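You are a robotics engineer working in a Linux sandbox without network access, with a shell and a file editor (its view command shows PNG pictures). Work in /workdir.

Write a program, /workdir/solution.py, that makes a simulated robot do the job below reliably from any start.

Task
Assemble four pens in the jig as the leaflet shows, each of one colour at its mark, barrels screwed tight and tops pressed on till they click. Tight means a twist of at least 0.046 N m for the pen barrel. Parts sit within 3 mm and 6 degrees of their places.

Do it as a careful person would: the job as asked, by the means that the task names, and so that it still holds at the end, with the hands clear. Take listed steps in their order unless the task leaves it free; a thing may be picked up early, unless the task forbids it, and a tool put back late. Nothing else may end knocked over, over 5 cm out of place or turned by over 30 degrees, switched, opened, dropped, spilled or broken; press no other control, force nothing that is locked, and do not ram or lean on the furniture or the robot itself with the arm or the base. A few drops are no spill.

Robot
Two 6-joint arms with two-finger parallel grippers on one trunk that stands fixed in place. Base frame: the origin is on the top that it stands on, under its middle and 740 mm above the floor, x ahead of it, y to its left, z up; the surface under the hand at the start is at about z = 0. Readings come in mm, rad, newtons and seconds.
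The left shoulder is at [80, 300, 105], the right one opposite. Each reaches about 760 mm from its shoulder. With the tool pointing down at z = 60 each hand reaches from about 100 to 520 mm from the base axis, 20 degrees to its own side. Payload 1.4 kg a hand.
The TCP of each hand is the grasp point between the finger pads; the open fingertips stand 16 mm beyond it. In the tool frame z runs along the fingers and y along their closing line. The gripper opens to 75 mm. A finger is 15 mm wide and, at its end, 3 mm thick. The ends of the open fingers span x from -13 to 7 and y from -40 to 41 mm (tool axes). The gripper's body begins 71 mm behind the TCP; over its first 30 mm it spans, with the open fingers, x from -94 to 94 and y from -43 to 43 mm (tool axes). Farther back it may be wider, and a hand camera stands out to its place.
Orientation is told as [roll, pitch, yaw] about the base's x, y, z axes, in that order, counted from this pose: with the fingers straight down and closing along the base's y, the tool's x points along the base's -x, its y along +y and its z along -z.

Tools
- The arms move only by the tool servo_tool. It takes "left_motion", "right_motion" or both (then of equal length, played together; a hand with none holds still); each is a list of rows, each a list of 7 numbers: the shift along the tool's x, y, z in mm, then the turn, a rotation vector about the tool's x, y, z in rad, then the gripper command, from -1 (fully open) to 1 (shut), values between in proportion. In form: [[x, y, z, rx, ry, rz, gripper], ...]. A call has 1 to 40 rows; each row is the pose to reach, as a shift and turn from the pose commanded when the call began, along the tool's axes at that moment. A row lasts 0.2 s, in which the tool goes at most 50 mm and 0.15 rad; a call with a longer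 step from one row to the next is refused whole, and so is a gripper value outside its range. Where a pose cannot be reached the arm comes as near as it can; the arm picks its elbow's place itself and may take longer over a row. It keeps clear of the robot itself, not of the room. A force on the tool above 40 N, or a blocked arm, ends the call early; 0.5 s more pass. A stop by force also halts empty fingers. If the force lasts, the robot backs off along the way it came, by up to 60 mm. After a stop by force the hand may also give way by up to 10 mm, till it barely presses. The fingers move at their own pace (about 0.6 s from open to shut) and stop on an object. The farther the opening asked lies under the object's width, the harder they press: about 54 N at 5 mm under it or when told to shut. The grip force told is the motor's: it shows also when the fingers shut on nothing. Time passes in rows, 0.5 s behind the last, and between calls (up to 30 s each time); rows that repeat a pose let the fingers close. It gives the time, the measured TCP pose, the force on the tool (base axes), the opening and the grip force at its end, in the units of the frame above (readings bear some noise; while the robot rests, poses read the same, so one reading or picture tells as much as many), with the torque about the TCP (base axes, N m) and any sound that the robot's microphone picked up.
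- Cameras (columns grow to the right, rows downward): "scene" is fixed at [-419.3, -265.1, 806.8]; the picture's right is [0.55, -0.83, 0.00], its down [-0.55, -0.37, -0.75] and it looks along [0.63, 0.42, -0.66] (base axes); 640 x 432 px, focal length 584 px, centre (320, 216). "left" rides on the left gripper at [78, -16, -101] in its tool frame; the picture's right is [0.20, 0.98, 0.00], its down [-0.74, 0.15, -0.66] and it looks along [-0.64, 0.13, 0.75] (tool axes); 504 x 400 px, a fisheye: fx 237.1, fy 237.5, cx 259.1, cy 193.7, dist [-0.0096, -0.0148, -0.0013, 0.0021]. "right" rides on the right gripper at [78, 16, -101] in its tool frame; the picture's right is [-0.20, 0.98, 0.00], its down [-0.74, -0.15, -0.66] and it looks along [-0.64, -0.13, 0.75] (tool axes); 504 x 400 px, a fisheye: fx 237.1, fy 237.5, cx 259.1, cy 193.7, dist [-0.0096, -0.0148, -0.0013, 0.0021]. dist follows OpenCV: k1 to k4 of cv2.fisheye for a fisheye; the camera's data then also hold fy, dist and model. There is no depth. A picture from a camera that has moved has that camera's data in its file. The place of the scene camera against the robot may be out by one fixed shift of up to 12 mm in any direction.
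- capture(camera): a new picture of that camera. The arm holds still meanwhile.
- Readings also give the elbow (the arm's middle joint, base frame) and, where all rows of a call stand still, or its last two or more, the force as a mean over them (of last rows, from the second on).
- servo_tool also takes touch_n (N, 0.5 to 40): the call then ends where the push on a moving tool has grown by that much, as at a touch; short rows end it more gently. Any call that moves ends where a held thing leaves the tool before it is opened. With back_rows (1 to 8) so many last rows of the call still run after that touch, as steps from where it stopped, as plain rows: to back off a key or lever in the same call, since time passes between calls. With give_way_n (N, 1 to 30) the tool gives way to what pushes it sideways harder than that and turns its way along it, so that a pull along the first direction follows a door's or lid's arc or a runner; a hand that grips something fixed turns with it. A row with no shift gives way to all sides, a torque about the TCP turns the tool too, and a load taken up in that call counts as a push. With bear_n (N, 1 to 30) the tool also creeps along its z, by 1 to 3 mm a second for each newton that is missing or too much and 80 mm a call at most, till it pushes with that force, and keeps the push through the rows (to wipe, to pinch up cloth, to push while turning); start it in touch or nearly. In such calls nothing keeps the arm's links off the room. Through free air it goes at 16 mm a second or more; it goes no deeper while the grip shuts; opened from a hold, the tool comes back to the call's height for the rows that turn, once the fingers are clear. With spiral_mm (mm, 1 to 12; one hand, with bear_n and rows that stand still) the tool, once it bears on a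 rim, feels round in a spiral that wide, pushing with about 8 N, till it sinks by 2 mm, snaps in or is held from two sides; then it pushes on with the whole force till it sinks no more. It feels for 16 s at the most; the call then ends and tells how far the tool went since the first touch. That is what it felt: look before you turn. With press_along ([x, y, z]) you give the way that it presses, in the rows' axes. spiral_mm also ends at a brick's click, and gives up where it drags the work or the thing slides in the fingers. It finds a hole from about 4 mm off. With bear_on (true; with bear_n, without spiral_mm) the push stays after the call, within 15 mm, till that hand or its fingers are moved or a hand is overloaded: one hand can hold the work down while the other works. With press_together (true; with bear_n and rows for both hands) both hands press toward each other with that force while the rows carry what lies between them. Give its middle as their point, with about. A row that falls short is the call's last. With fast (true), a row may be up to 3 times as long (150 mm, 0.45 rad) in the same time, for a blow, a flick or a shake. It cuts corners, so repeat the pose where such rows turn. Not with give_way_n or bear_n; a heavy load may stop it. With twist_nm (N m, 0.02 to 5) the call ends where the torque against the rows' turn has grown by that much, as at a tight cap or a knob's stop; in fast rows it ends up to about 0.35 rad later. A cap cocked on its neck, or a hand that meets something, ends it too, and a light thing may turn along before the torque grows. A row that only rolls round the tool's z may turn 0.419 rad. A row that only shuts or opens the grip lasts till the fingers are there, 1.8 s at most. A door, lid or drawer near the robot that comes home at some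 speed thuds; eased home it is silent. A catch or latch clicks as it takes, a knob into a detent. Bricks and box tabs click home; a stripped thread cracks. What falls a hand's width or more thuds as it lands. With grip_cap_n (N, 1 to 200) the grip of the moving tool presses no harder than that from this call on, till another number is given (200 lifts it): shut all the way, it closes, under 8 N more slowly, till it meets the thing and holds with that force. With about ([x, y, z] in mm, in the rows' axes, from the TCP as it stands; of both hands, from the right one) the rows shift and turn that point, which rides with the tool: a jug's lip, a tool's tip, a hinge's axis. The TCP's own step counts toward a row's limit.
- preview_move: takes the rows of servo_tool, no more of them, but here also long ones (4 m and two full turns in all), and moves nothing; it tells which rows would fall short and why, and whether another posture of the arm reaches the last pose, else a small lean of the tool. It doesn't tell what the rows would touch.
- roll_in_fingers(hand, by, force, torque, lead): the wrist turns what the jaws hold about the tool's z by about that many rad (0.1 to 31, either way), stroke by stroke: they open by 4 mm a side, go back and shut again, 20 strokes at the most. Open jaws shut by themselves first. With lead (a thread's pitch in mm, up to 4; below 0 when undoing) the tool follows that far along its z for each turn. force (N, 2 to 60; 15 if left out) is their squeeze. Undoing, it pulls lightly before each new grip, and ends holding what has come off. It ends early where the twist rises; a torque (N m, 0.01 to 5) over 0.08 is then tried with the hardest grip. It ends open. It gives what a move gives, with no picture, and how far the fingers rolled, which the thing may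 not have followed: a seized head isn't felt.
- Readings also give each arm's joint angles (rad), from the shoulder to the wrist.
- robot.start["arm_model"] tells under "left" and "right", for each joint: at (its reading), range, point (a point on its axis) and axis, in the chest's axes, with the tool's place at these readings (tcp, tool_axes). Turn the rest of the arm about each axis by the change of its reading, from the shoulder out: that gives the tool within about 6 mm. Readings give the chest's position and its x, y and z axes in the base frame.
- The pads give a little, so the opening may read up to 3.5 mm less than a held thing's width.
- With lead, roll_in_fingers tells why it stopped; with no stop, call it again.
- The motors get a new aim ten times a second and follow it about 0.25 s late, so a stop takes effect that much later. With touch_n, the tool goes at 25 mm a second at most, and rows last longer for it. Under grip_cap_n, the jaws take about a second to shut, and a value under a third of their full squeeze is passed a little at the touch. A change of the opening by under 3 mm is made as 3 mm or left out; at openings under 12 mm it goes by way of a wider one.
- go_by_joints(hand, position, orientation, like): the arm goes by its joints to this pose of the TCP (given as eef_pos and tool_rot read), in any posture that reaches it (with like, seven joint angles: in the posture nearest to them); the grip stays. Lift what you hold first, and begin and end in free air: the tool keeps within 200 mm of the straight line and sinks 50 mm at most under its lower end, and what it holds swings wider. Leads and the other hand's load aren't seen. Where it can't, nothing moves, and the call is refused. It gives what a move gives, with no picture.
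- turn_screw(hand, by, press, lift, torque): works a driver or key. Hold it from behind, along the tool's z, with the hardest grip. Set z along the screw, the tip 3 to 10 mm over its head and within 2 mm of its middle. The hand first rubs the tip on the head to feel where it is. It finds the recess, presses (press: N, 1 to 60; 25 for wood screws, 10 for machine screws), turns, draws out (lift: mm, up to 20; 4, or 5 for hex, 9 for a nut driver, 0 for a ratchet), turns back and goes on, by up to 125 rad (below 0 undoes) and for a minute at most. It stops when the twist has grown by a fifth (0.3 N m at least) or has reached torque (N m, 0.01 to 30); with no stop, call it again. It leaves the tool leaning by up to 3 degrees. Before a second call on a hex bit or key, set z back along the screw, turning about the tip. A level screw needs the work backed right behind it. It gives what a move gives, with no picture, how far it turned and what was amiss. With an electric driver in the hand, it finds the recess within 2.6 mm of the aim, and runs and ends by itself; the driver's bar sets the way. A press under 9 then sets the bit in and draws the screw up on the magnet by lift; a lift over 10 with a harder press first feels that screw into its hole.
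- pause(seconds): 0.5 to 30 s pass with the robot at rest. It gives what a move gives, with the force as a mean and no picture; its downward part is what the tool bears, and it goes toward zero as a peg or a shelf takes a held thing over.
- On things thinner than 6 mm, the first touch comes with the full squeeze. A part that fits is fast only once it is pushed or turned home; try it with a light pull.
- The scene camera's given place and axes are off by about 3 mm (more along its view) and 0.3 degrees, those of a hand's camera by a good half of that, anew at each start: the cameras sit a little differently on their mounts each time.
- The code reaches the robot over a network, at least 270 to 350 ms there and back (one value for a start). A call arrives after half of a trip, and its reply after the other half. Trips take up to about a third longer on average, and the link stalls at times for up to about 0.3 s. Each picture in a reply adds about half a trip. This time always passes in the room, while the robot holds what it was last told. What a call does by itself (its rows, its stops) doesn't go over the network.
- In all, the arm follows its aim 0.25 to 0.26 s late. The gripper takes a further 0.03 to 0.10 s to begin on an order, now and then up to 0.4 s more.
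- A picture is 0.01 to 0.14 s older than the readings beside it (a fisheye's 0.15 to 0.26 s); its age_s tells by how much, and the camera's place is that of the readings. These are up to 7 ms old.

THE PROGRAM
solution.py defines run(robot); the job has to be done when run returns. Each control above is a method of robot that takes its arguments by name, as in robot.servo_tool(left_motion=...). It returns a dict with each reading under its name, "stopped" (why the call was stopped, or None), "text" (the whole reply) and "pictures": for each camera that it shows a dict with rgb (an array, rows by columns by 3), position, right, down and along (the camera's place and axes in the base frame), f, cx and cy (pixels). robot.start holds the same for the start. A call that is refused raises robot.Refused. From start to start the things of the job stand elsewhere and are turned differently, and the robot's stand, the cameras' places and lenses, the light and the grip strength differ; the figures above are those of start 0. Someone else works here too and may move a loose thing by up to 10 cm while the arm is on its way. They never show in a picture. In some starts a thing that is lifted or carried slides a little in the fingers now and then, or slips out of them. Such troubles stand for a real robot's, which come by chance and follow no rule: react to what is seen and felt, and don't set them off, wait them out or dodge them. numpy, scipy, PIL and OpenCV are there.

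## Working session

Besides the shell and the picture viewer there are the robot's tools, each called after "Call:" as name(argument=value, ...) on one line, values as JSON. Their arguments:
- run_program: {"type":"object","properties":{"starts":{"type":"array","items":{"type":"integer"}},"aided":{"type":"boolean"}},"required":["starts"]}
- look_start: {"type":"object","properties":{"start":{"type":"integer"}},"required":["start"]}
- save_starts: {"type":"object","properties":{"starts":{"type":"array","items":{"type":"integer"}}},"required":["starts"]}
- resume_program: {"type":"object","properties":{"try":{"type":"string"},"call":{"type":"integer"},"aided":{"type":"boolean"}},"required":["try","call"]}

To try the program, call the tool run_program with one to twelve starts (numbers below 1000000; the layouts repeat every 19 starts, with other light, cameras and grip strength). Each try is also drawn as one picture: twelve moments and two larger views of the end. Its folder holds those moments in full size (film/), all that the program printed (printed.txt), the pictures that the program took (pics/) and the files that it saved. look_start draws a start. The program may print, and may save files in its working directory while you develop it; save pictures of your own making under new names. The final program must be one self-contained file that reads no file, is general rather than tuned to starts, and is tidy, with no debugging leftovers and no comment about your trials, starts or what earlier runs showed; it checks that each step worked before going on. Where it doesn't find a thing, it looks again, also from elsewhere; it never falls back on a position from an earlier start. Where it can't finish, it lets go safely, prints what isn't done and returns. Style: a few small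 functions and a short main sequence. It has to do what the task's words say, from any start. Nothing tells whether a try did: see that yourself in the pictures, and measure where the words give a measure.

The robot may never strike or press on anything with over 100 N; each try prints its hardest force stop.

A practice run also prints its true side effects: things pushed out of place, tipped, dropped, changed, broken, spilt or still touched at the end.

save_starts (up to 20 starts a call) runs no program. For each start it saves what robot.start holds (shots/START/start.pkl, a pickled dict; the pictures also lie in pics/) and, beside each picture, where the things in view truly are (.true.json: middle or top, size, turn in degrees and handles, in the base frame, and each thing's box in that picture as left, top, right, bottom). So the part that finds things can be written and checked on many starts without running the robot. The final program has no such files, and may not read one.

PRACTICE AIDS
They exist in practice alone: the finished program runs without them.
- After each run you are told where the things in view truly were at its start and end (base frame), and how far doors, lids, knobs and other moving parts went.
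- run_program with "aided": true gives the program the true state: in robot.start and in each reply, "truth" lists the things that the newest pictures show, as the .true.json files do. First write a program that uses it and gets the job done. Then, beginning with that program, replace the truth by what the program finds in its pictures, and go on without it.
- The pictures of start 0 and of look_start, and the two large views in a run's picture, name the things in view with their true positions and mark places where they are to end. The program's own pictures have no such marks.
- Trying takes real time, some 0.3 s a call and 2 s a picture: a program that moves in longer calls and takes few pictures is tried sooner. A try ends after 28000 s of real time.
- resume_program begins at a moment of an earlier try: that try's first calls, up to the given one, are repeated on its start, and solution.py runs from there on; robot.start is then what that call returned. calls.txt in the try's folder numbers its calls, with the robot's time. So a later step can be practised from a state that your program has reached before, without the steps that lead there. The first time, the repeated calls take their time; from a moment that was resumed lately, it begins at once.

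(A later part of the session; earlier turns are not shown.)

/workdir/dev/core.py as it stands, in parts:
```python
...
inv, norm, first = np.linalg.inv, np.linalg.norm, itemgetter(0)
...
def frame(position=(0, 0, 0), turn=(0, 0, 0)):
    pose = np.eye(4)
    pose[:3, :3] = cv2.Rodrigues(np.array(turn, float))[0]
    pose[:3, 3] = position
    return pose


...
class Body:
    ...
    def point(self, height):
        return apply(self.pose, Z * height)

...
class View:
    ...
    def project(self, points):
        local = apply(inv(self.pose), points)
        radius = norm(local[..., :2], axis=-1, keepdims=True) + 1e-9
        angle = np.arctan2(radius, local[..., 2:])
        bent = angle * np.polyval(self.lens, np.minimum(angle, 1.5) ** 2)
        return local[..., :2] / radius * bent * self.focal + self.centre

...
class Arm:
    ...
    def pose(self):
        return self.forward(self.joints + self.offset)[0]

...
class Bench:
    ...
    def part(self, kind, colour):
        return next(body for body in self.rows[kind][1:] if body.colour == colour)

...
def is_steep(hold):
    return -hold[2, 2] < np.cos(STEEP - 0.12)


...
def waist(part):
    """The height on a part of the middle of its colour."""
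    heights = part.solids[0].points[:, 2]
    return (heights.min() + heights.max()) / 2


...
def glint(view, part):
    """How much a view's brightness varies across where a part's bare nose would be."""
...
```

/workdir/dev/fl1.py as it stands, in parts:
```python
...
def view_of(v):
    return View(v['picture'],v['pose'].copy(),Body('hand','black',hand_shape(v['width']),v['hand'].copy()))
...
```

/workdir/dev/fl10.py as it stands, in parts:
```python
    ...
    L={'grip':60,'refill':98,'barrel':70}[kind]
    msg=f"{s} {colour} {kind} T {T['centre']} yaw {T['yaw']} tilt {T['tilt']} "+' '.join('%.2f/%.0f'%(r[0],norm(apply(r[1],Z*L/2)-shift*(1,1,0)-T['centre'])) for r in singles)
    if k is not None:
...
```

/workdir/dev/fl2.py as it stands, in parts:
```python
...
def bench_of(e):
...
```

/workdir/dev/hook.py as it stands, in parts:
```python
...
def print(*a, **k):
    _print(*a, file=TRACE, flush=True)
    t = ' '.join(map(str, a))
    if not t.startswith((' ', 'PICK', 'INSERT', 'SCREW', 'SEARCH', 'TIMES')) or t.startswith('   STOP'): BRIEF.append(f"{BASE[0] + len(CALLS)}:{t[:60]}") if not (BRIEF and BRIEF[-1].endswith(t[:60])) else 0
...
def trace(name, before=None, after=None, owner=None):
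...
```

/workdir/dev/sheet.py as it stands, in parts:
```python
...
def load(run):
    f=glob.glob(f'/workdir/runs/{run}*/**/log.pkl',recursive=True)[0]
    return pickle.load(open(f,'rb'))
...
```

```bash
cd /workdir; sed -n 96,175p runs/033_start5/trace.txt | grep -v settle | cut -c1-260
```

```text
DROP rack red barrel
   truth [([405.0, -210.0, 38.0], -90.0, 0), ([278.0, -218.0, 37.0], -76.0, 90), ([355.0, -210.0, 38.0], -90.0, 0), ([255.0, -210.0, 38.0], -90.0, 0)]
red barrel: let fall
  truth scene [('pen barrel', [405.0, -210.0, 38.0], -90.0, 0), ('pen barrel', [278.0, -218.0, 37.0], -76.0, 90), ('pen barrel', [355.0, -210.0, 38.0], -90.0, 0), ('pen barrel', [255.0, -210.0, 38.0], -90.0, 0)]
  truth left [('pen barrel', [405.0, -210.0, 38.0], -90.0, 0), ('pen barrel', [278.0, -218.0, 37.0], -76.0, 90), ('pen barrel', [355.0, -210.0, 38.0], -90.0, 0), ('pen barrel', [255.0, -210.0, 38.0], -90.0, 0)]
  truth right [('pen barrel', [405.0, -210.0, 38.0], -90.0, 0), ('pen barrel', [278.0, -218.0, 37.0], -76.0, 90), ('pen barrel', [355.0, -210.0, 38.0], -90.0, 0), ('pen barrel', [255.0, -210.0, 38.0], -90.0, 0)]
    grip (36,) 35.9 0.1
    lift 30 [ 304.57 -214.62  161.09] [ 0.7  -0.89  0.35] [-1.1, -0.4, -3.4]
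SEARCH red barrel call 120 robot 348.9 real 363
  look 27 call 122 sup 0/599 miss [ 2.49 -3.1  10.56] foot 77.7 lean [-0. -0.] off [-27.   3.  -0.  27.  -6.  14.] sock  TRUE ([278.0, -218.0, 37.0], -76.0, 90, [29.0, 45.0])
  spot 1 0.92 [ 271.2 -224.    32.3] dir 13 tilt 91
  look 28 call 124 sup 0/738 miss [-24.43 -33.4    7.65] foot 77.7 lean [-0. -0.] off [-31.   4.   2.  27.  -4.  14.] sock  TRUE ([278.0, -218.0, 37.0], -76.0, 90, [29.0, 45.0])
  look 29 call 127 sup 0/616 miss [-37.94  39.33   9.42] foot 77.7 lean [-0. -0.] off [-30.   2.   0.  26.  -6.  18.] sock  TRUE ([278.0, -218.0, 37.0], -76.0, 90, [29.0, 45.0])
  spot 3 0.92 [ 269.8 -223.9   36.4] dir 13 tilt 90
PICK_UP red barrel call 127 robot None real 373
  GRAB right 90.0 [41.31  0.    9.14] [ 269.8 -223.9   36.4] dir 13 tilt 90
  look 30 call 130 sup 61/652 miss [-18.99   0.18  56.03] foot 35.7 lean [0.98 0.22] off [-30.   5.  -3.  27.  -6.  12.] sock  TRUE ([255.0, -210.0, 38.0], -90.0, 0, [3.0, 73.0])
  look 31 call 132 sup 53/446 miss [-16.5    1.95  18.1 ] foot 35.5 lean [0.97 0.23] off [-36.   8.  -5.  27.  -5.  10.] sock  TRUE ([255.0, -210.0, 38.0], -90.0, 0, [3.0, 73.0])
  look 32 call 134 sup 59/454 miss [-17.69  -0.06  17.6 ] foot 35.8 lean [0.97 0.22] off [-32.  11.  -8.  30.  -4.  13.] sock  TRUE ([255.0, -210.0, 38.0], -90.0, 0, [3.0, 73.0])
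    lift -21.8 [ 275.59 -221.52   30.75] [-0.36  0.02  5.99] [3.6, 1.1, 7.2]
    grip (0, 25) 12.9 18.8
    lift 45 [ 278.35 -221.3    69.45] [ 2.24  0.18 -0.31] [0.1, 0.7, -0.7]
  held [40.79 -0.02 10.87] 12.9
  PUT right [383.5 -57.9   6.4] dir 72 tilt 90
  look 33 call 141 sup 39/335 miss [ 84.84 -88.03 -13.96] lean [0.31 0.95] hold [-15.35   0.2    1.16] [-1.  0.] pen [ 0.47 -0.76] foot 50.0 TRUE ([379.0, -48.0, 47.0], -17.0, 89, [39.0, 56.0])
  look 34 call 143 sup 44/370 miss [ 90.91 -83.85 -19.99] lean [0.31 0.95] hold [-15.82   0.37  -0.06] [-1.    0.01] pen [ 0.71 -0.68] foot 44.0 TRUE ([385.0, -45.0, 42.0], -17.0, 91, [34.0, 51.0])
    grip (36,) 35.9 0.0
    lift 30 [384.7  -46.74  26.53] [-1.49  3.45 -2.54] [2.8, 3.6, -0.2]
  GRAB left 57.0 [51.35  0.   44.72] [383.5 -57.9   6.4] dir 72 tilt 90
  look 35 call 152 sup 106/346 miss [-18.21   4.56  55.18] foot 6.5 lean [0.31 0.95] off [ 17.  15. -23.  -4.  33.  31.] sock  TRUE ([381.0, -47.0, 7.0], -17.0, 90, [-1.0, 15.0])
  look 36 call 154 sup 105/286 miss [-6.35  0.25 17.98] foot 5.5 lean [0.31 0.95] off [ 16.  22. -30.   6.  29.  29.] sock  TRUE ([381.0, -47.0, 7.0], -17.0, 90, [-1.0, 15.0])
    lift -21.8 [389.06 -35.22   2.97] [0.93 0.13 5.74] [1.7, 0.5, 1.6]
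    grip (0, 25) 12.9 23.5
    lift 45 [387.96 -34.52  38.84] [-0.04  0.78 -3.38] [2.9, 0.3, -0.7]
  held [51.34  0.02 45.53] 12.9
INSERT red barrel call 157 robot 464.1 real 435
  look 37 call 164 sup 129/1282 miss [ 1.75  0.61 62.26] lean [-0.01 -0.01] hold [ 1.37 -0.14  4.76] [-0.84  0.  ] pen [-0.26  0.05] foot 126.3 TRUE ([282.0, -2.0, 165.0], -111.0, 180, [130.0, 200.0])
  look 38 call 168 sup 124/1290 miss [-2.03  0.32 57.72] lean [-0. -0.] hold [ 1.31 -0.16  4.57] [-0.84 -0.  ] pen [-0.43 -0.05] foot 121.7 TRUE ([279.0, -3.0, 161.0], -111.0, 179, [126.0, 196.0])
  lower 107 got 106.1 off [-1.18 -0.38] F [-1.1, 3.5, -2.8] w 12.9
  lower 78 got 77.5 off [-2.03  0.24] F [-2.1, 0.4, -0.8] w 12.9
  look 39 call 174 sup 136/1209 miss [0.71 0.23 4.58] lean [0.01 0.  ] hold [ 1.1  -0.08  5.15] [-0.84 -0.  ] pen [0.03 0.32] foot 68.6 TRUE ([282.0, -2.0, 109.0], -111.0, 179, [74.0, 144.0])
  lower 55 got 58.7 off [ 1.85 -1.38] F [-0.2, 0.9, 0.4] w 12.9
  lower 55 got 58.8 off [ 2.02 -1.34] F [-1.7, 1.6, 0.0] w 12.9
    grip (36,) 35.9 0.0
    lift 30 [285.06  -8.5  144.17] [ 1.13 -0.26  0.36] [-0.5, 1.4, -2.3]
  look 40 call 180 sup 180/1227 miss [-85.19 199.9   75.98] foot 59.0 lean [ 0.04 -0.03] off [-30.  -6.   5.  26.  -6.  14.] sock [ 3.53 -1.49] TRUE ([284.0, -4.0, 99.0], -110.0, 177, [64.0, 134.0])
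  match [0.84 0.81 0.77 0.73 0.68 0.64 0.61 0.57 0.54 0.52 0.5  0.47]
OK red barrel
SCREW red barrel call 180 robot None real 486
  look 41 call 187 sup 93/972 miss [-1.28 -2.75 22.32] foot 59.0 lean [ 0.05 -0.03] off [-29.  -4.  16.  25.   1.  12.] sock [ 4.18 -2.69] TRUE ([284.0, -4.0, 99.0], -110.0, 177, [64.0, 134.0])
  look 42 call 190 sup 80/923 miss [  0.11   0.95 -11.7 ] foot 59.0 lean [ 0.04 -0.03] off [-30.  -1.  13.  26.   4.  13.] sock [ 3.93 -2.79] TRUE ([284.0, -4.0, 99.0], -110.0, 177, [64.0, 134.0])
  look 43 call 193 sup 86/912 miss [ -0.36  -0.49 -11.92] foot 59.1 lean [ 0.04 -0.03] off [-30.   1.  11.  25.   4.  12.] sock [ 3.86 -2.78] TRUE ([284.0, -4.0, 99.0], -110.0, 177, [64.0, 134.0])
  look 44 call 196 sup 92/928 miss [-0.3  -0.91 -7.83] foot 59.1 lean [ 0.04 -0.02] off [-30.   1.  11.  28.   3.  13.] sock [ 4.17 -2.6 ] TRUE ([284.0, -4.0, 99.0], -110.0, 177, [64.0, 134.0])
  look 45 call 199 sup 96/950 miss [ 0.45 -0.04 -8.14] foot 59.2 lean [ 0.04 -0.02] off [-28.   1.  10.  28.   5.  13.] sock [ 4.21 -2.64] TRUE ([284.0, -4.0, 99.0], -110.0, 177, [64.0, 134.0])
    roll 32 () -0.17 [ 0.41  0.32 -0.87] [  1.   3.  -1.   2.   3. -17.] 31.6 0.2
    roll 0 (np.float64(28.0),) -0.168 [-1.14  0.36 -0.25] [ 3. -1.  2.  2.  2. 17.] 12.9 26.8
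    roll 32 () -0.17 [-0.53 -1.16 -0.75] [  1.  -2.   6.   2.   2. -17.] 31.6 0.0
    roll 0 (np.float64(28.0),) -0.119 [-0.76  0.07  0.04] [ 1. -2.  3.  1. -0. 12.] 12.9 25.2
    roll 32 () -0.168 [-0.41 -0.17 -1.75] [  1.   2.   4.   1.   0. -17.] 32.0 0.1
    roll 0 (np.float64(28.0),) -0.14 [-1.38 -0.52 -0.66] [ 1. -6. 11. -3.  0. 14.] 12.5 19.4
    roll 32 () -0.222 [ 0.38 -0.29 -2.17] [ -0.   1.   8.  -3.   1. -22.] 31.6 0.0
    roll 0 (np.float64(28.0),) -0.146 [-0.45  0.46 -0.93] [ 1.  4. -1.  4. -1. 15.] 12.9 27.6
    roll 32 () -0.19 [-0.21 -0.17 -1.18] [  1.  -0.   6.  -1.   1. -19.] 31.6 0.1
    roll 0 (np.float64(28.0),) -0.139 [-1.05 -0.03  0.19] [ 2.  3. -4. 10.  1. 14.] 12.5 28.1
    roll 32 () -0.162 [ 0.06 -0.97 -1.54] [ -0.   1.   5.   1.   2. -16.] 31.6 0.1
    roll 0 (np.float64(28.0),) -0.138 [-0.6   1.46 -0.22] [ 3.  7. -9.  8. -1. 14.] 12.5 25.8
    roll 32 () -0.165 [-0.5  -0.06 -1.24] [  2.   3.   2.   3.   0. -16.] 31.6 0.1
```

```bash
cd /workdir; n=$(grep -n "DROP red refill" runs/033_start13/trace.txt | cut -d: -f1); sed -n "$n,$((n+95))p" runs/033_start13/trace.txt | grep -v "settle\|truth left\|truth right" | cut -c1-230
```

```text
DROP red refill [342. 258. 214.]
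   truth [([254.0, 314.0, 52.0], -90.0, 1), ([325.0, 374.0, 3.0], 94.0, 90), ([204.0, 314.0, 52.0], -90.0, 1), ([303.0, 313.0, 52.0], -88.0, 6)]
red refill: let fall
  truth scene [('ink refill', [254.0, 314.0, 52.0], -90.0, 1), ('ink refill', [325.0, 374.0, 3.0], 94.0, 90), ('ink refill', [204.0, 314.0, 52.0], -90.0, 1), ('ink refill', [303.0, 313.0, 52.0], -88.0, 6)]
    grip (36,) 36.0 0.1
    lift 30 [358.38 254.32 234.23] [-4.54  0.54  2.9 ] [1.9, 0.4, 2.2]
SEARCH red refill call 98 robot 280.5 real 268
  look 24 call 101 sup 0/132 miss [ -9.71   3.74 -74.98] foot 121.1 lean [-0.16  0.01] off [ 30.   5. -12.  23.  58.  46.] sock  TRUE ([303.0, 313.0, 52.0], -88.0, 6, [3.0, 101.0])
  spot 1 0.62 [317.6 359.9  30.6] dir -175 tilt 89
  look 25 call 104 sup 0/194 miss [-51.36 -92.43 -73.88] foot 121.1 lean [-0.16  0.01] off [25.  2. -5. 20. 47. 41.] sock  TRUE ([303.0, 313.0, 52.0], -88.0, 6, [3.0, 101.0])
  look 26 call 107 sup 0/211 miss [-54.6  -73.04 -74.59] foot 121.1 lean [-0.16  0.01] off [16.  1. -1. 13. 42. 38.] sock  TRUE ([303.0, 313.0, 52.0], -88.0, 6, [3.0, 101.0])
  spot 3 0.85 [270.  370.8   4.1] dir 4 tilt 91
PICK_UP red refill call 107 robot None real 277
  GRAB left 90.0 [60.2  0.  13.2] [270.  370.8   4.1] dir 4 tilt 91
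  look 27 call 111 sup 30/254 miss [-36.12  -0.55  51.19] foot 4.6 lean [1.   0.08] off [20.  0. -3. 17. 40. 43.] sock  TRUE ([325.0, 374.0, 3.0], 94.0, 90, [-1.0, 6.0])
  look 28 call 113 sup 18/160 miss [-34.18  -2.77  14.9 ] foot 4.4 lean [1.   0.08] off [17.  3. -5. 19. 36. 42.] sock  TRUE ([325.0, 374.0, 3.0], 94.0, 90, [-1.0, 6.0])
  look 29 call 115 sup 37/151 miss [-25.11  -0.92  14.16] foot 4.7 lean [1.   0.07] off [ 28.   8. -13.  26.  48.  49.] sock  TRUE ([325.0, 374.0, 3.0], 94.0, 90, [-1.0, 6.0])
    lift -13.7 [280.7  371.54   2.33] [-0.91  0.18  5.  ] [-1.6, -0.4, 3.3]
    grip (0, 20) 4.8 23.5
    lift 45 [282.16 371.9   43.23] [0.53 0.49 0.9 ] [1.0, 0.4, 0.2]
  held [59.82 -0.16 14.01] 4.8
  PUT left [327.4  35.4   2.3] dir 72 tilt 90
  look 30 call 124 sup 0/125 miss [  84.44 -102.72  -26.56] lean [0.32 0.95] hold [-23.17  -0.01   5.72] [-1.  0.] pen [0.44 0.82] foot 37.4 TRUE ([348.0, 94.0, 41.0], 158.0, 91, [37.0, 45.0])
  look 31 call 126 sup 0/112 miss [  81.4  -108.93  -28.06] lean [0.32 0.95] hold [-23.17  -0.01   5.72] [-1.  0.] pen [0.74 1.02] foot 35.9 TRUE ([345.0, 88.0, 40.0], 159.0, 91, [36.0, 44.0])
    grip (36,) 35.8 0.0
    lift 30 [332.25  47.71  29.35] [ 0.56 -0.73 -1.3 ] [2.4, -1.5, -0.5]
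  GRAB left 57.0 [71.88  0.   62.72] [327.4  35.4   2.3] dir 72 tilt 90
  look 32 call 134 sup 44/195 miss [-26.55   1.44  42.92] foot 2.5 lean [0.31 0.95] off [  7.  25. -19.  33.  50.  29.] sock  TRUE ([344.0, 89.0, 3.0], 161.0, 90, [-1.0, 6.0])
  look 33 call 136 sup 53/191 miss [-2.48 -0.88 14.55] foot 2.2 lean [0.32 0.95] off [  8.  39. -33.  45.  49.  23.] sock  TRUE ([344.0, 89.0, 3.0], 161.0, 90, [-1.0, 6.0])
  look 34 call 138 sup 55/197 miss [-4.19  0.13 15.84] foot 1.9 lean [0.32 0.95] off [  7.  44. -36.  50.  48.  23.] sock  TRUE ([344.0, 89.0, 3.0], 161.0, 90, [-1.0, 6.0])
    lift -13.7 [337.47  74.29  -0.29] [ 0.05 -0.31  1.93] [-1.5, 0.2, 0.5]
    grip (0, 20) 4.8 23.3
    lift 45 [338.4   75.03  41.74] [ 1.05  0.42 -1.05] [1.9, 0.5, 0.3]
  held [73.57 -0.09 60.08] 4.8
INSERT red refill call 141 robot 402.3 real 335
  look 35 call 147 sup 65/1040 miss [ 3.07 -0.96 10.63] lean [-0.03  0.03] hold [ 1.   -0.16  7.79] [-0.83  0.  ] pen [-0.75  0.13] foot 74.6 TRUE ([231.0, 100.0, 175.0], -14.0, 179, [126.0, 224.0])
  look 36 call 150 sup 57/1064 miss [1.71 0.44 4.45] lean [-0.01  0.01] hold [ 0.53 -0.12  8.84] [-0.83 -0.  ] pen [-0.5  0.5] foot 68.4 TRUE ([232.0, 99.0, 171.0], -13.0, 179, [122.0, 220.0])
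  look 37 call 154 sup 59/1068 miss [-0.   -1.03  5.25] lean [0.   0.01] hold [ 0.57 -0.08  9.31] [-0.84  0.  ] pen [-0.54  0.79] foot 69.2 TRUE ([231.0, 97.0, 173.0], -14.0, 179, [124.0, 222.0])
  lower 55 got 53.0 off [-1.69 -1.01] F [0.7, 2.3, -2.2] w 4.8
  lower 32 got 28.8 off [-2.17  0.77] F [0.1, -0.3, 0.0] w 4.8
  lower 14 got 4.6 off [-3.59  3.41] F [1.8, -0.2, -3.9] w 4.8
    grip (36,) 35.8 0.0
    lift 30 [227.35  97.74 131.34] [-0.59 -1.32 -0.11] [2.3, 2.9, -1.5]
  look 38 call 161 sup 2/1019 miss [25.75  9.26 19.83] foot 18.0 lean [0.01 0.11] off [ 3. -6. 29. -7. 47. -0.] sock [0.52 4.37] TRUE ([229.0, 100.0, 67.0], -14.0, 176, [18.0, 116.0])
  match [0.02 0.02 0.02 0.02 0.02 0.02 0.02 0.01 0.01 0.01 0.01 0.01]
red refill: it does not sit right
  truth scene [('ink refill', [254.0, 314.0, 52.0], -90.0, 1), ('ink refill', [229.0, 100.0, 67.0], -14.0, 176), ('ink refill', [204.0, 314.0, 52.0], -90.0, 1), ('ink refill', [303.0, 313.0, 52.0], -88.0, 6)]
  look 40 call 166 sup 2/1027 miss [25.89  9.15 19.85] foot 18.0 lean [0.01 0.11] off [ 3. -6. 29. -7. 46. -1.] sock [0.47 4.29] TRUE ([229.0, 100.0, 67.0], -14.0, 176, [18.0, 116.0])
  match [0.02 0.02 0.02 0.02 0.02 0.02 0.02 0.01 0.01 0.01 0.01 0.01]
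PICK red refill call 166 robot None real 383
  plan [('left', 5, -28), ('left', 5, 0), ('left', 5, -57), ('left', 5, 17), ('right', 17, 28), ('left', 5, 28), ('right', 17, 57), ('right', 26, 0)]
  look 41 call 170 sup 0/495 miss [ 2.97  0.04 39.25] foot 18.0 lean [0.01 0.11] off [ 4. -2. 17.  5. 52. 18.] sock [0.47 4.29] TRUE ([229.0, 100.0, 67.0], -14.0, 176, [18.0, 116.0])
red refill: it is not where it was seen
  truth scene [('ink refill', [254.0, 314.0, 52.0], -90.0, 1), ('ink refill', [229.0, 100.0, 67.0], -14.0, 176), ('ink refill', [204.0, 314.0, 52.0], -90.0, 1), ('ink refill', [303.0, 313.0, 52.0], -88.0, 6)]
SEARCH red refill call 173 robot None real 394
  look 43 call 175 sup 0/622 miss [ 4.18 10.59 31.22] foot 18.0 lean [0.01 0.11] off [10. 11. -3. 17. 58. 25.] sock [0.47 4.29] TRUE ([229.0, 100.0, 67.0], -14.0, 176, [18.0, 116.0])
  spot 1 0.11 [401.6  47.2  52. ] dir 77 tilt 0
  look 44 call 177 sup 0/621 miss [-75.12  -5.51  27.41] foot 18.0 lean [0.01 0.11] off [13. 10.  0. 15. 64. 31.] sock [0.47 4.29] TRUE ([229.0, 100.0, 67.0], -14.0, 176, [18.0, 116.0])
  spot 1 0.0 [229.   98.5  67. ] dir 0 tilt 0
  look 45 call 180 sup 0/423 miss [ 74.36 -66.61  31.42] foot 18.0 lean [0.01 0.11] off [ 12.  15. -16.  26.  51.  28.] sock [0.47 4.29] TRUE ([229.0, 100.0, 67.0], -14.0, 176, [18.0, 116.0])
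  spot 1 0.45 [442.7 173.9  84. ] dir -74 tilt 1
  look 46 call 182 sup 0/175 miss [  88.35 -117.26   25.93] foot 18.0 lean [0.01 0.11] off [ 21.  13. -14.  23.  56.  40.] sock [0.47 4.29] TRUE ([229.0, 100.0, 67.0], -14.0, 176, [18.0, 116.0])
  look 47 call 185 sup 0/279 miss [ 95.94 -67.82  31.54] foot 18.0 lean [0.01 0.11] off [  4.  19. -22.  28.  47.  20.] sock [0.47 4.29] TRUE ([229.0, 100.0, 67.0], -14.0, 176, [18.0, 116.0])
  spot 3 0.43 [447.  174.2  82.2] dir -49 tilt 1
  look 48 call 189 sup 0/455 miss [-120.25   50.34   22.53] foot 18.0 lean [0.01 0.11] off [ 12.   7.  -1.  -6.  10. -37.] sock [0.47 4.29] TRUE ([229.0, 100.0, 67.0], -14.0, 176, [18.0, 116.0])
  spot 1 0.0 [229.   98.5  67. ] dir 0 tilt 0
  look 49 call 192 sup 0/492 miss [ 25.96 148.54  33.87] foot 18.0 lean [0.01 0.11] off [  7.   9. -11.   5.   8. -40.] sock [0.47 4.29] TRUE ([229.0, 100.0, 67.0], -14.0, 176, [18.0, 116.0])
  spot 1 0.12 [412.9  21.4  52. ] dir 110 tilt 0
  look 50 call 194 sup 0/424 miss [ -51.77 -199.17   27.16] foot 18.0 lean [0.01 0.11] off [17. 13. -4. 11. 37. 32.] sock [0.47 4.29] TRUE ([229.0, 100.0, 67.0], -14.0, 176, [18.0, 116.0])
  spot 1 0.0 [229.   98.5  67. ] dir 0 tilt 0
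  look 51 call 197 sup 0/120 miss [  92.72 -203.61   36.42] foot 18.0 lean [0.01 0.11] off [ -9.  10. -11.  21.  16.   0.] sock [0.47 4.29] TRUE ([229.0, 100.0, 67.0], -14.0, 176, [18.0, 116.0])
  spot 1 0.0 [229.   98.5  67. ] dir 0 tilt 0
  look 52 call 199 sup 0/615 miss [-190.83  211.81   26.01] foot 18.0 lean [0.01 0.11] off [ 16.   2.  -3.  -2.   7. -28.] sock [0.47 4.29] TRUE ([229.0, 100.0, 67.0], -14.0, 176, [18.0, 116.0])
  spot 1 0.0 [228.9  98.5  67. ] dir 0 tilt 0
  look 53 call 202 sup 0/261 miss [  8.56 295.07  27.89] foot 18.0 lean [0.01 0.11] off [  7.   0.  -8.   3.   3. -38.] sock [0.47 4.29] TRUE ([229.0, 100.0, 67.0], -14.0, 176, [18.0, 116.0])
  spot 1 0.0 [229.   98.5  67. ] dir 0 tilt 0
red refill: it is nowhere to be seen
  truth scene [('ink refill', [254.0, 314.0, 52.0], -90.0, 1), ('ink refill', [229.0, 100.0, 67.0], -14.0, 176), ('ink refill', [204.0, 314.0, 52.0], -90.0, 1), ('ink refill', [303.0, 313.0, 52.0], -88.0, 6)]
SEARCH red refill call 205 robot None real 431
```

```bash
cd /workdir/dev; cat fl14.py; cat src/2_vision.py | sed -n 1,120p; cat mkcore.py; ls ../runs | grep -E "^0(2[6-9]|3)" | tr '\n' ' '
```

```text
from fl2 import *
import re
def finds(runs=('029','030')):
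  for run in runs:
    for d in sorted(glob.glob(f'/workdir/runs/{run}_*')):
        L=pickle.load(open(d+'/log.pkl','rb'))['log']; looks=[]; lines=open(d+'/trace.txt').read().split('\n')
        for n,l in enumerate(lines):
            if m:=re.match(r'  look (\d+)',l): looks.append(int(m[1]))
            if l.startswith('  spot 3') and lines[n+1].startswith('PICK_UP'):
                E=[L[k] for k in looks[-3:]]; _,colour,kind=E[-1]['tag'].split()
                nums=[float(x) for x in re.findall(r'-?\d+\.?\d*',l)]
                b=bench_of(E[-1]); part=b.part(kind,colour); part.missing=True
                pose=on_side(np.array(nums[2:5]),np.radians(nums[5]),{'grip':30,'refill':49,'barrel':35}[kind])
                yield d.split('/')[-1],b,part,[view_of(e['views'][0]) for e in E],pose
def settled(bench,views,part,pose):
    stray = Body(part.kind, part.colour, part.solids, pose)
    freedom = play_at_rest(stray, 3)
    align(views, [stray], [stray, *bench.bodies], freedom)
    sup=fit(views, [stray], [stray, *bench.bodies], [freedom])[stray]
    return np.mean(sorted(match([view], part, stray.pose, bench.bodies) for view in views)[-2:]), sup, stray
if __name__=='__main__':
  rows=[]
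  for s,b,part,views,pose in finds():
    A=settled(b,views,part,pose); B=settled(b,views,part,A[2].pose@frame(2*waist(part)*Z,X*np.pi))
    print(s,part,'match %.3f %.3f sup %.0f %.0f'%(A[0],B[0],A[1],B[1]),'glint',[[round(glint(v,r[2]),1) for v in views[-2:]] for r in (A,B)],flush=True)
    if part.kind=='grip':
        row=[]; part=A[2]; m=waist(part)
        for v in views:
            a=part.pose[:3,2]; side=np.cross(a,part.point(m)-v.pose[:3,3]); side/=norm(side)
            P=part.point(m)+np.arange(-48,48,0.25)[None,:,None]*a+np.arange(-12,12,0.25)[:,None,None]*side
            px=v.project(P).astype(np.float32)
            im=cv2.remap(v.picture['rgb'],px[...,0],px[...,1],cv2.INTER_CUBIC)
            cv2.putText(im,s,(2,12),0,0.4,(255,255,0)); row.append(im)
        rows.append(np.hstack(row))
  Image.fromarray(np.vstack(rows)).save('/tmp/a.png')
# ---------------------------------------------------------------- pictures

def colour_labels(rgb, strict=1.0):
    """Each pixel's index in COLOURS, or -1. Less strict, it takes pale and shiny ones too."""
    image = cv2.GaussianBlur(rgb.astype(np.float32), (0, 0), 0.8) + 4
    grey = image.mean(2)
    image /= np.median(image[grey > np.percentile(grey, 65)], axis=0)
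    r, g, b = image.transpose(2, 0, 1)
    labels = np.full(grey.shape, -1)
    labels[image.max(2) < 0.42 ** strict] = 3
    labels[(b > 1.35 ** strict * g) & (b > 1.5 ** strict * r) & (b > 0.15)] = 0
    labels[(r > 1.7 ** strict * g) & (r > 1.6 ** strict * b) & (r > 0.2)] = 1
    labels[(g > 1.35 ** strict * r) & (g > 1.2 ** strict * b) & (g > 0.12)] = 2
    return labels


def lookup(labels, pixels):
    return map_coordinates(labels, pixels.T[::-1], order=0, mode="nearest")


def silhouette(points, eye, spacing):
    """Points along the outline of a convex solid as seen from eye, and their directions."""
    rays = points - eye
    ahead = rays.mean(0) / norm(rays.mean(0))
    across = np.cross(ahead, (0.3, 0.5, 0.81))
    flat = np.c_[rays @ across, rays @ np.cross(ahead, across)] / (rays @ ahead)[:, None]
    corners = points[cv2.convexHull((1000 * flat).astype(np.float32), returnPoints=False).ravel()]
    sides = np.roll(corners, -1, axis=0) - corners
    lengths = norm(sides, axis=1)
    ends = np.r_[0, np.cumsum(lengths)]
    marks = np.arange(spacing / 2, ends[-1], spacing)
    side = np.searchsorted(ends, marks) - 1
    directions = sides[side] / lengths[side, None]
    return corners[side] + directions * (marks - ends[side])[:, None], directions


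class View:
    """A fisheye picture, with the pose of its camera and the hand that carries it."""

    def __init__(self, picture, pose, hand):
        self.picture, self.pose, self.hand = picture, pose, hand
        self.focal = np.array([picture["f"], picture["fy"]])
        self.centre = np.array([picture["cx"], picture["cy"]])
        self.lens = np.r_[picture["dist"][::-1], 1]
        self.ink = cv2.GaussianBlur(picture["rgb"].astype(np.float32), (0, 0), 0.6).min(2)
        self.labels, self.tints = colour_labels(picture["rgb"]), colour_labels(picture["rgb"], 0.55)

    def project(self, points):
        local = apply(inv(self.pose), points)
        radius = norm(local[..., :2], axis=-1, keepdims=True) + 1e-9
        angle = np.arctan2(radius, local[..., 2:])
        bent = angle * np.polyval(self.lens, np.minimum(angle, 1.5) ** 2)
        return local[..., :2] / radius * bent * self.focal + self.centre

    def rays(self, pixels):
        flat = (pixels - self.centre) / self.focal
        angle = bent = norm(flat, axis=-1, keepdims=True) + 1e-9
        for _ in range(8):
            angle = bent / np.polyval(self.lens, angle ** 2)
        return np.c_[flat / bent * np.sin(angle), np.cos(angle)] @ self.pose[:3, :3].T

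    def drop(self, pixels, height):
        """Where the rays through these pixels cross a level plane."""
        rays = self.rays(pixels)
        return self.pose[:3, 3] + rays * (height - self.pose[2, 3]) / rays[:, 2:]

    def inside(self, pixels, margin=6):
        size = np.array(self.ink.shape[::-1])
        return (((pixels > margin) & (pixels < size - 1 - margin)).all(-1)
                & (norm(pixels - self.centre, axis=-1) < 246 - margin))

    def crossings(self, points, body, solid, margin=0):
        """Where the lines from the camera (0) to some points (1) enter and leave a solid."""
        eye, ends = apply(inv(body.pose), self.pose[:3, 3]), apply(inv(body.pose), points)
        slope = (ends - eye) @ solid.planes[:, :3].T + 1e-9
        cross = (margin - solid.planes[:, :3] @ eye - solid.planes[:, 3]) / slope
        return np.where(slope < 0, cross, 0).max(1, initial=0), np.where(slope > 0, cross, np.inf).min(1)

    def visible(self, points, owners, bodies):
        """Which points of their (body, solid) owners show, with nothing in front and nothing dark behind."""
        clear = self.inside(self.project(points))
        for body in dict.fromkeys([*bodies, self.hand]):
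            own = owners[:, 0] == id(body)
            for solid in body.solids:
                enter, leave = self.crossings(points, body, solid, np.where(own & (not solid.dark), -0.3, 0.8)[:, None])
                clear &= (enter >= np.minimum(leave, 3 if solid.dark else 1)) | (own & (owners[:, 1] == id(solid)))
        return clear

    def overlap(self, part, bodies):
        """Of the pixels that the model or the picture gives to a part, the share that both do."""
        corners = self.project(apply(part.pose, np.vstack([solid.points for solid in part.solids])))
        (left, top), (right, bottom) = np.clip([corners.min(0) - 6, corners.max(0) + 6], 0, 2 * self.centre).round()
        pixels = np.mgrid[left:right, top:bottom].reshape(2, -1).T
        pixels = pixels[self.inside(pixels)]
        points = self.pose[:3, 3] + self.rays(pixels)
        depth, shown = np.full(len(pixels), np.inf), np.zeros(len(pixels))
        for body in dict.fromkeys([part, *bodies, self.hand]):
            for solid in body.solids:
                enter, leave = self.crossings(points, body, solid)
                nearer = enter < np.minimum(leave, depth)
                depth[nearer] = enter[nearer]
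                shown[nearer] = solid.dark if body is part else -(solid.dark or body.kind == "hand")
        seen = (lookup(self.labels, pixels) == COLOURS.index(part.colour)) & (shown >= 0)
        return (seen & (shown > 0)).sum() / max((seen | (shown > 0)).sum(), 1)

    def features(self, targets, bodies, outline):
        """Visible points of the targets' dark solids, on their outlines or inside them."""
        found = []
        for k, body in enumerate(targets):
            for solid in (s for s in body.solids if s.dark):
                corners = apply(body.pose, solid.points)
                points, directions = silhouette(corners, self.pose[:3, 3], 1.5 if outline else 8)
                if not outline:
                    points = 0.5 * points + 0.5 * corners.mean(0)
                found += [(p, d, k, (id(body), id(solid))) for p, d in zip(points, directions)]
        points, directions, index, owners = map(np.array, zip(*found))
        keep = self.visible(points, owners, bodies)
        return points[keep], directions[keep], index[keep]

    def edges(self, targets, bodies, reach):
import glob
src=''.join(open(f).read() for f in sorted(glob.glob('/workdir/dev/src/*.py')))
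open('/workdir/dev/core.py','w').write(src)
compile(src,'x','exec'); print(len(src.splitlines()),'lines')
026_start382 026_start383 026_start384 026_start385 026_start386 026_start388 026_start390 026_start392 026_start393 026_start395 026_start402 026_start409 027_start500 027_start501 027_start502 027_start503 027_start504 027_start505 027_start506 027_start507 027_start508 027_start509 027_start510 027_start511 028_start0 028_start1 028_start10 028_start12 028_start13 028_start15 028_start2 028_start3 028_start4 028_start6 028_start7 028_start8 029_start0 029_start10 029_start12 029_start2 029_start4 029_start6 030_start0 030_start10 030_start12 030_start2 030_start4 030_start6 031_start508 032_start508 033_start1 033_start13 033_start15 033_start25 033_start3 033_start31 033_start5 033_start7 
```

```bash
cd /workdir/dev; python3 mkcore.py; cat fl2.py | head -30; cat > fl15.py <<'E'
from fl2 import *
import re
def flipped(part):
    return Body(part.kind, part.colour, part.solids, part.pose @ frame(2 * waist(part) * Z, np.pi * X))
rows=[]
for d in sorted(sum([glob.glob(f'/workdir/runs/{r}_*') for r in ('028','029','030','032','033')],[])):
    try: L=pickle.load(open(d+'/log.pkl','rb'))['log']
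    except Exception: continue
    last=None
    for k,e in enumerate(L):
        if not e['tag'].startswith('insert') : last=None; continue
        if e['tag']==last: continue
        last=e['tag']
        _,colour,kind=e['tag'].split()
        a=[a for a in e['arms'] if a['held']==f'{colour} {kind}']
        if not a or not is_steep(a[0]['hold']) or len(e['views'])<2: continue
        b=bench_of(e); part=b.part(kind,colour); views=[view_of(v) for v in e['views']]
        T=[t for v in e['views'] for t in (v['truth'] or []) if kind in t['name']]
        t=min(T,key=lambda t:norm(np.array(t['centre'])-part.point(waist(part)))) if T else None
        f=flipped(part)
        print(d.split('/')[-1],k,part,'tilt',t and t['tilt'],'glint',[[round(glint(v,p),1) for v in views] for p in (part,f)],flush=True)
        row=[]
        for v in views:
            ax=part.pose[:3,2]; m=waist(part); side=np.cross(ax,part.point(m)-v.pose[:3,3]); side/=norm(side)
            P=part.point(m)+np.arange(-80,80,0.33)[None,:,None]*ax+np.arange(-12,12,0.33)[:,None,None]*side
            px=v.project(P).astype(np.float32)
            im=cv2.remap(v.picture['rgb'],px[...,0],px[...,1],cv2.INTER_CUBIC)
            cv2.putText(im,d.split('/')[-1]+f" {t and t['tilt']}",(2,12),0,0.4,(255,255,0)); row.append(im)
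        if kind!='grip' or len(rows)<3: rows.append(np.hstack(row))
Image.fromarray(np.vstack(rows)).save('/tmp/a.png')
E
python3 fl15.py
```

```text
1478 lines
from fl1 import *
exec(open('hook.py').read().split('class Spy')[0].replace("open('trace.txt', 'w')","sys.stdout"))
import builtins; print=builtins.print
def bench_of(e):
    b = Bench.__new__(Bench); b.rows = {}
    for row, kind, c, p in e['bodies']:
        b.rows.setdefault(row, []).append(Body(kind, c, FIXTURES[row] if kind == 'fixture' else SHAPES[kind], p.copy()))
    b.pens = {c: [] for c in COLOURS}; b.wobbles={c: [] for c in COLOURS}
    b.arms = []
    for d in e['arms']:
        a = Arm.__new__(Arm); vars(a).update(d); a.reply = {}; a.held=None; b.arms.append(a)
    return b
def full_hand(pose,opening):
    return Body('hand','black',hand_shape(opening)+[block((5,96),(-36,36),(-125,-80))],pose)
if __name__=='__main__':
  seen=set()
  for s,colour,kind,E,T in cases():
    b=bench_of(E[0]); key=tuple((b.socket('blue')[:2,3]/25).round())
    if key in seen: continue
    seen.add(key); print(s,b.socket('blue')[:2,3])
    for arm in b.arms:
      for colour in ('blue','black'):
        for tilt in (55,65,80,-55):
            line=''
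            for h in range(-180,180,10):
                pose=frame(b.socket(colour)[:3,3]+Z*125)@attitude(np.radians(h),np.radians(tilt))@inv(PINCH)
                m=min(arm.margin(pose),arm.margin(frame(-50*Z)@pose))
                line+='#' if m>0.15 else '+' if m>0.05 else '|' if h%90==0 else '.'
            print(arm.side.ljust(5),colour.ljust(5),f'{tilt:4d}',line)
029_start2 48 green refill tilt 2 glint [[np.float32(7.5), np.float32(10.1)], [np.float32(31.0), np.float32(2.1)]]
030_start0 17 blue grip tilt 1 glint [[np.float32(27.0), np.float32(8.3)], [np.float32(46.9), np.float32(40.7)]]
030_start0 68 red barrel tilt 1 glint [[np.float32(24.3), np.float32(23.1)], [np.float32(40.8), np.float32(26.9)]]
030_start10 49 black refill tilt 0 glint [[np.float32(8.1), np.float32(7.3)], [np.float32(31.3), np.float32(23.1)]]
030_start12 18 blue grip tilt 1 glint [[np.float32(22.4), np.float32(8.1)], [np.float32(35.5), np.float32(32.4)]]
030_start12 30 blue refill tilt 2 glint [[np.float32(14.2), np.float32(10.5)], [np.float32(33.2), np.float32(1.0)]]
030_start2 25 blue grip tilt 2 glint [[np.float32(17.6), np.float32(5.4)], [np.float32(15.9), np.float32(37.1)]]
030_start2 49 blue refill tilt 2 glint [[np.float32(7.2), np.float32(12.6)], [np.float32(27.0), np.float32(1.2)]]
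030_start4 9 red grip tilt 2 glint [[np.float32(20.9), np.float32(22.3)], [np.float32(41.5), np.float32(38.3)]]
030_start4 29 red refill tilt 3 glint [[np.float32(10.6), np.float32(11.8)], [np.float32(3.0), np.float32(1.0)]]
030_start6 38 black refill tilt 1 glint [[np.float32(4.7), np.float32(3.8)], [np.float32(41.3), np.float32(13.0)]]
030_start6 63 black barrel tilt 6 glint [[np.float32(13.9), np.float32(9.0)], [np.float32(31.2), np.float32(21.6)]]
032_start508 10 red refill tilt None glint [[np.float32(9.2), np.float32(15.5)], [np.float32(36.2), np.float32(2.6)]]
033_start13 35 red refill tilt 179 glint [[np.float32(0.7), np.float32(0.9)], [np.float32(10.2), np.float32(14.7)]]
033_start5 37 red barrel tilt 180 glint [[np.float32(20.9), np.float32(17.0)], [np.float32(12.7), np.float32(30.6)]]
```

View /tmp/a.png

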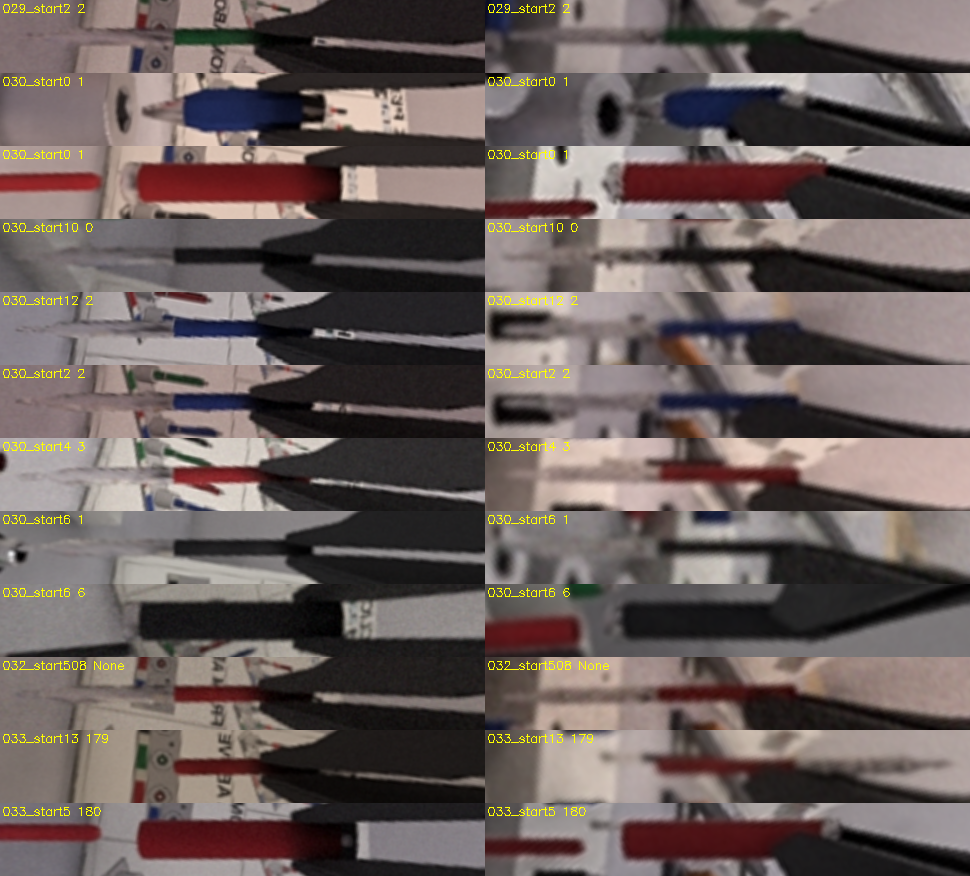

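```bash
cd /workdir; python3 - <<'E'
import glob,re,numpy as np
V=[]
for f in glob.glob('runs/0[23]*/trace.txt'):
    for n,l in enumerate(open(f)):
        if l.startswith('    settle'):
            x=[float(v) for v in re.findall(r'-?\d+\.?\d*(?:e-?\d+)?',l)]
            if len(x)==9: V.append((np.linalg.norm(x[:3]),max(map(abs,x[3:])),f,n))
V.sort(reverse=True); print(len(V), np.percentile([v[0] for v in V],[50,99,99.9]))
for v in V[:14]: print(round(v[0],1),round(v[1]),v[2],v[3])
E
grep -n "like\|go_by" dev/*.py | grep go_by | head
```

```text
5667 [ 1.1326959   6.05313515 31.21730363]
58.8 140 runs/033_start25/trace.txt 161
45.6 148 runs/020_start27/trace.txt 199
40.8 143 runs/020_start71/trace.txt 211
37.8 86 runs/020_start25/trace.txt 213
34.3 113 runs/020_start25/trace.txt 259
32.3 133 runs/020_start45/trace.txt 216
30.7 48 runs/020_start69/trace.txt 311
29.2 110 runs/020_start66/trace.txt 211
28.5 56 runs/020_start62/trace.txt 331
27.3 57 runs/020_start62/trace.txt 274
26.6 73 runs/020_start28/trace.txt 224
23.7 52 runs/020_start63/trace.txt 223
21.7 60 runs/020_start28/trace.txt 129
21.6 104 runs/020_start60/trace.txt 246
```

```bash
cd /workdir; python3 - <<'E'
import glob,re,numpy as np
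V=[]
for f in glob.glob('runs/0[23]*/trace.txt'):
    if '/020_' in f: continue
    for n,l in enumerate(open(f)):
        if l.startswith('    settle'):
            x=[float(v) for v in re.findall(r'-?\d+\.?\d*(?:e-?\d+)?',l)]
            if len(x)==9: V.append((np.linalg.norm(x[:3]),max(map(abs,x[3:])),f,n))
V.sort(reverse=True); print(len(V), np.percentile([v[0] for v in V],[50,99,99.9]))
for v in V[:10]: print(round(v[0],1),round(v[1]),v[2],v[3])
E
sed -n 192,202p runs/020_start27/trace.txt | cut -c1-200; sed -n 305,313p runs/020_start69/trace.txt | cut -c1-200
```

```text
4621 [ 1.11968746  5.42258214 11.15788577]
58.8 140 runs/033_start25/trace.txt 161
20.3 64 runs/030_start6/trace.txt 135
16.4 100 runs/030_start6/trace.txt 168
12.5 54 runs/030_start12/trace.txt 109
11.3 44 runs/030_start6/trace.txt 133
11.1 65 runs/028_start3/trace.txt 55
10.6 35 runs/029_start0/trace.txt 216
9.5 26 runs/030_start12/trace.txt 47
9.5 40 runs/030_start2/trace.txt 166
9.1 26 runs/029_start2/trace.txt 121
  lower 55 got 58.8 off [ 6.88 11.88] F [1.1, 1.0, 11.0] w 13.0
  lower 55 got 54.9 off [3.62 5.78] F [-2.1, -2.1, 8.8] w 13.0
    grip (36,) 35.9 0.0
  look 59 call 280 sup 165/1109 miss [ -88.19 -197.97   76.59] foot 59.0 lean [0.02 0.03] off [ 13.  15. -27. -29. -15. -27.] sock [2.26 1.71] TRUE ([281.0, 57.0, 94.0], -73.0, 3, [59.0, 130.0])
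  match [0.86 0.85 0.8  0.76 0.72 0.69 0.65 0.61 0.58 0.55 0.52 0.5 ]
PICK red barrel call 280 robot None real 876
  plan [('right', 14, 39), ('right', 14, 68), ('right', 14, 11), ('right', 14, 97), ('left', 37, -40), ('left', 35, -68), ('left', 40, -97)]
  look 60 call 284 sup 60/874 miss [-33.68   7.1   35.5 ] foot 3.0 lean [-0.  0.] off [ -7.   0.   2.  -3.  25. -39.] sock  TRUE ([305.0, -210.0, 38.0], -90.0, 0, [3.0, 73.0])
    settle [-25.33 -37.93   0.07] [-27.54   7.61  -1.4  147.65 120.34 -42.44]
  look 61 call 286 sup 34/839 miss [-44.9   14.14   2.26] foot 3.0 lean [ 0. -0.] off [-11.   3.  -1.  -2.  24. -41.] sock  TRUE ([305.0, -210.0, 38.0], -90.0, 0, [3.0, 73.0])
red barrel: row 1 steps farther than a row can; nothing moved
  truth left [('pen barrel', [281.0, 107.0, 94.0], -69.0, 3), ('pen barrel', [280.0, 48.0, 94.0], -74.0, 1), ('pen barrel', [280.0, -8.0, 94.0], -80.0, 0), ('pen barrel', [283.0, -60.0, 99.0], -85.0, 
  truth right [('pen barrel', [281.0, 107.0, 94.0], -69.0, 3), ('pen barrel', [280.0, 48.0, 94.0], -74.0, 1), ('pen barrel', [280.0, -8.0, 94.0], -80.0, 0), ('pen barrel', [283.0, -60.0, 99.0], -85.0,
  look 92 call 423 sup 129/1571 miss [-19.34  -1.41   5.27] foot 58.9 lean [0.04 0.06] off [-38.   3.   7.  20.  16.  23.] sock [3.03 3.89] TRUE ([283.0, -60.0, 99.0], -85.0, 4, [63.0, 134.0])
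  match [0.69 0.72 0.73 0.74 0.71 0.67 0.63 0.61 0.57 0.55 0.52 0.49]
PICK black barrel call 423 robot None real 1180
  plan [('right', 12, 40), ('right', 12, 68), ('right', 12, 11), ('left', 21, -40), ('right', 12, 97), ('left', 21, -68), ('left', 21, -11), ('left', 21, -97)]
  look 93 call 427 sup 104/591 miss [-12.94  -7.64  15.24] foot 64.9 lean [0.04 0.06] off [-38.   2.   8.  23.  17.  26.] sock [2.87 3.79] TRUE ([283.0, -60.0, 99.0], -85.0, 4, [63.0, 134.0])
    settle [-14.4  -10.74 -24.85] [ 6.89 48.27 43.74 30.73 -1.72 11.33]
  look 94 call 429 sup 92/533 miss [-17.87  -8.34 -23.97] foot 64.9 lean [0.03 0.05] off [-37.   5.   5.  23.  17.  23.] sock [2.6  3.74] TRUE ([283.0, -59.0, 99.0], -85.0, 5, [63.0, 134.0])
```

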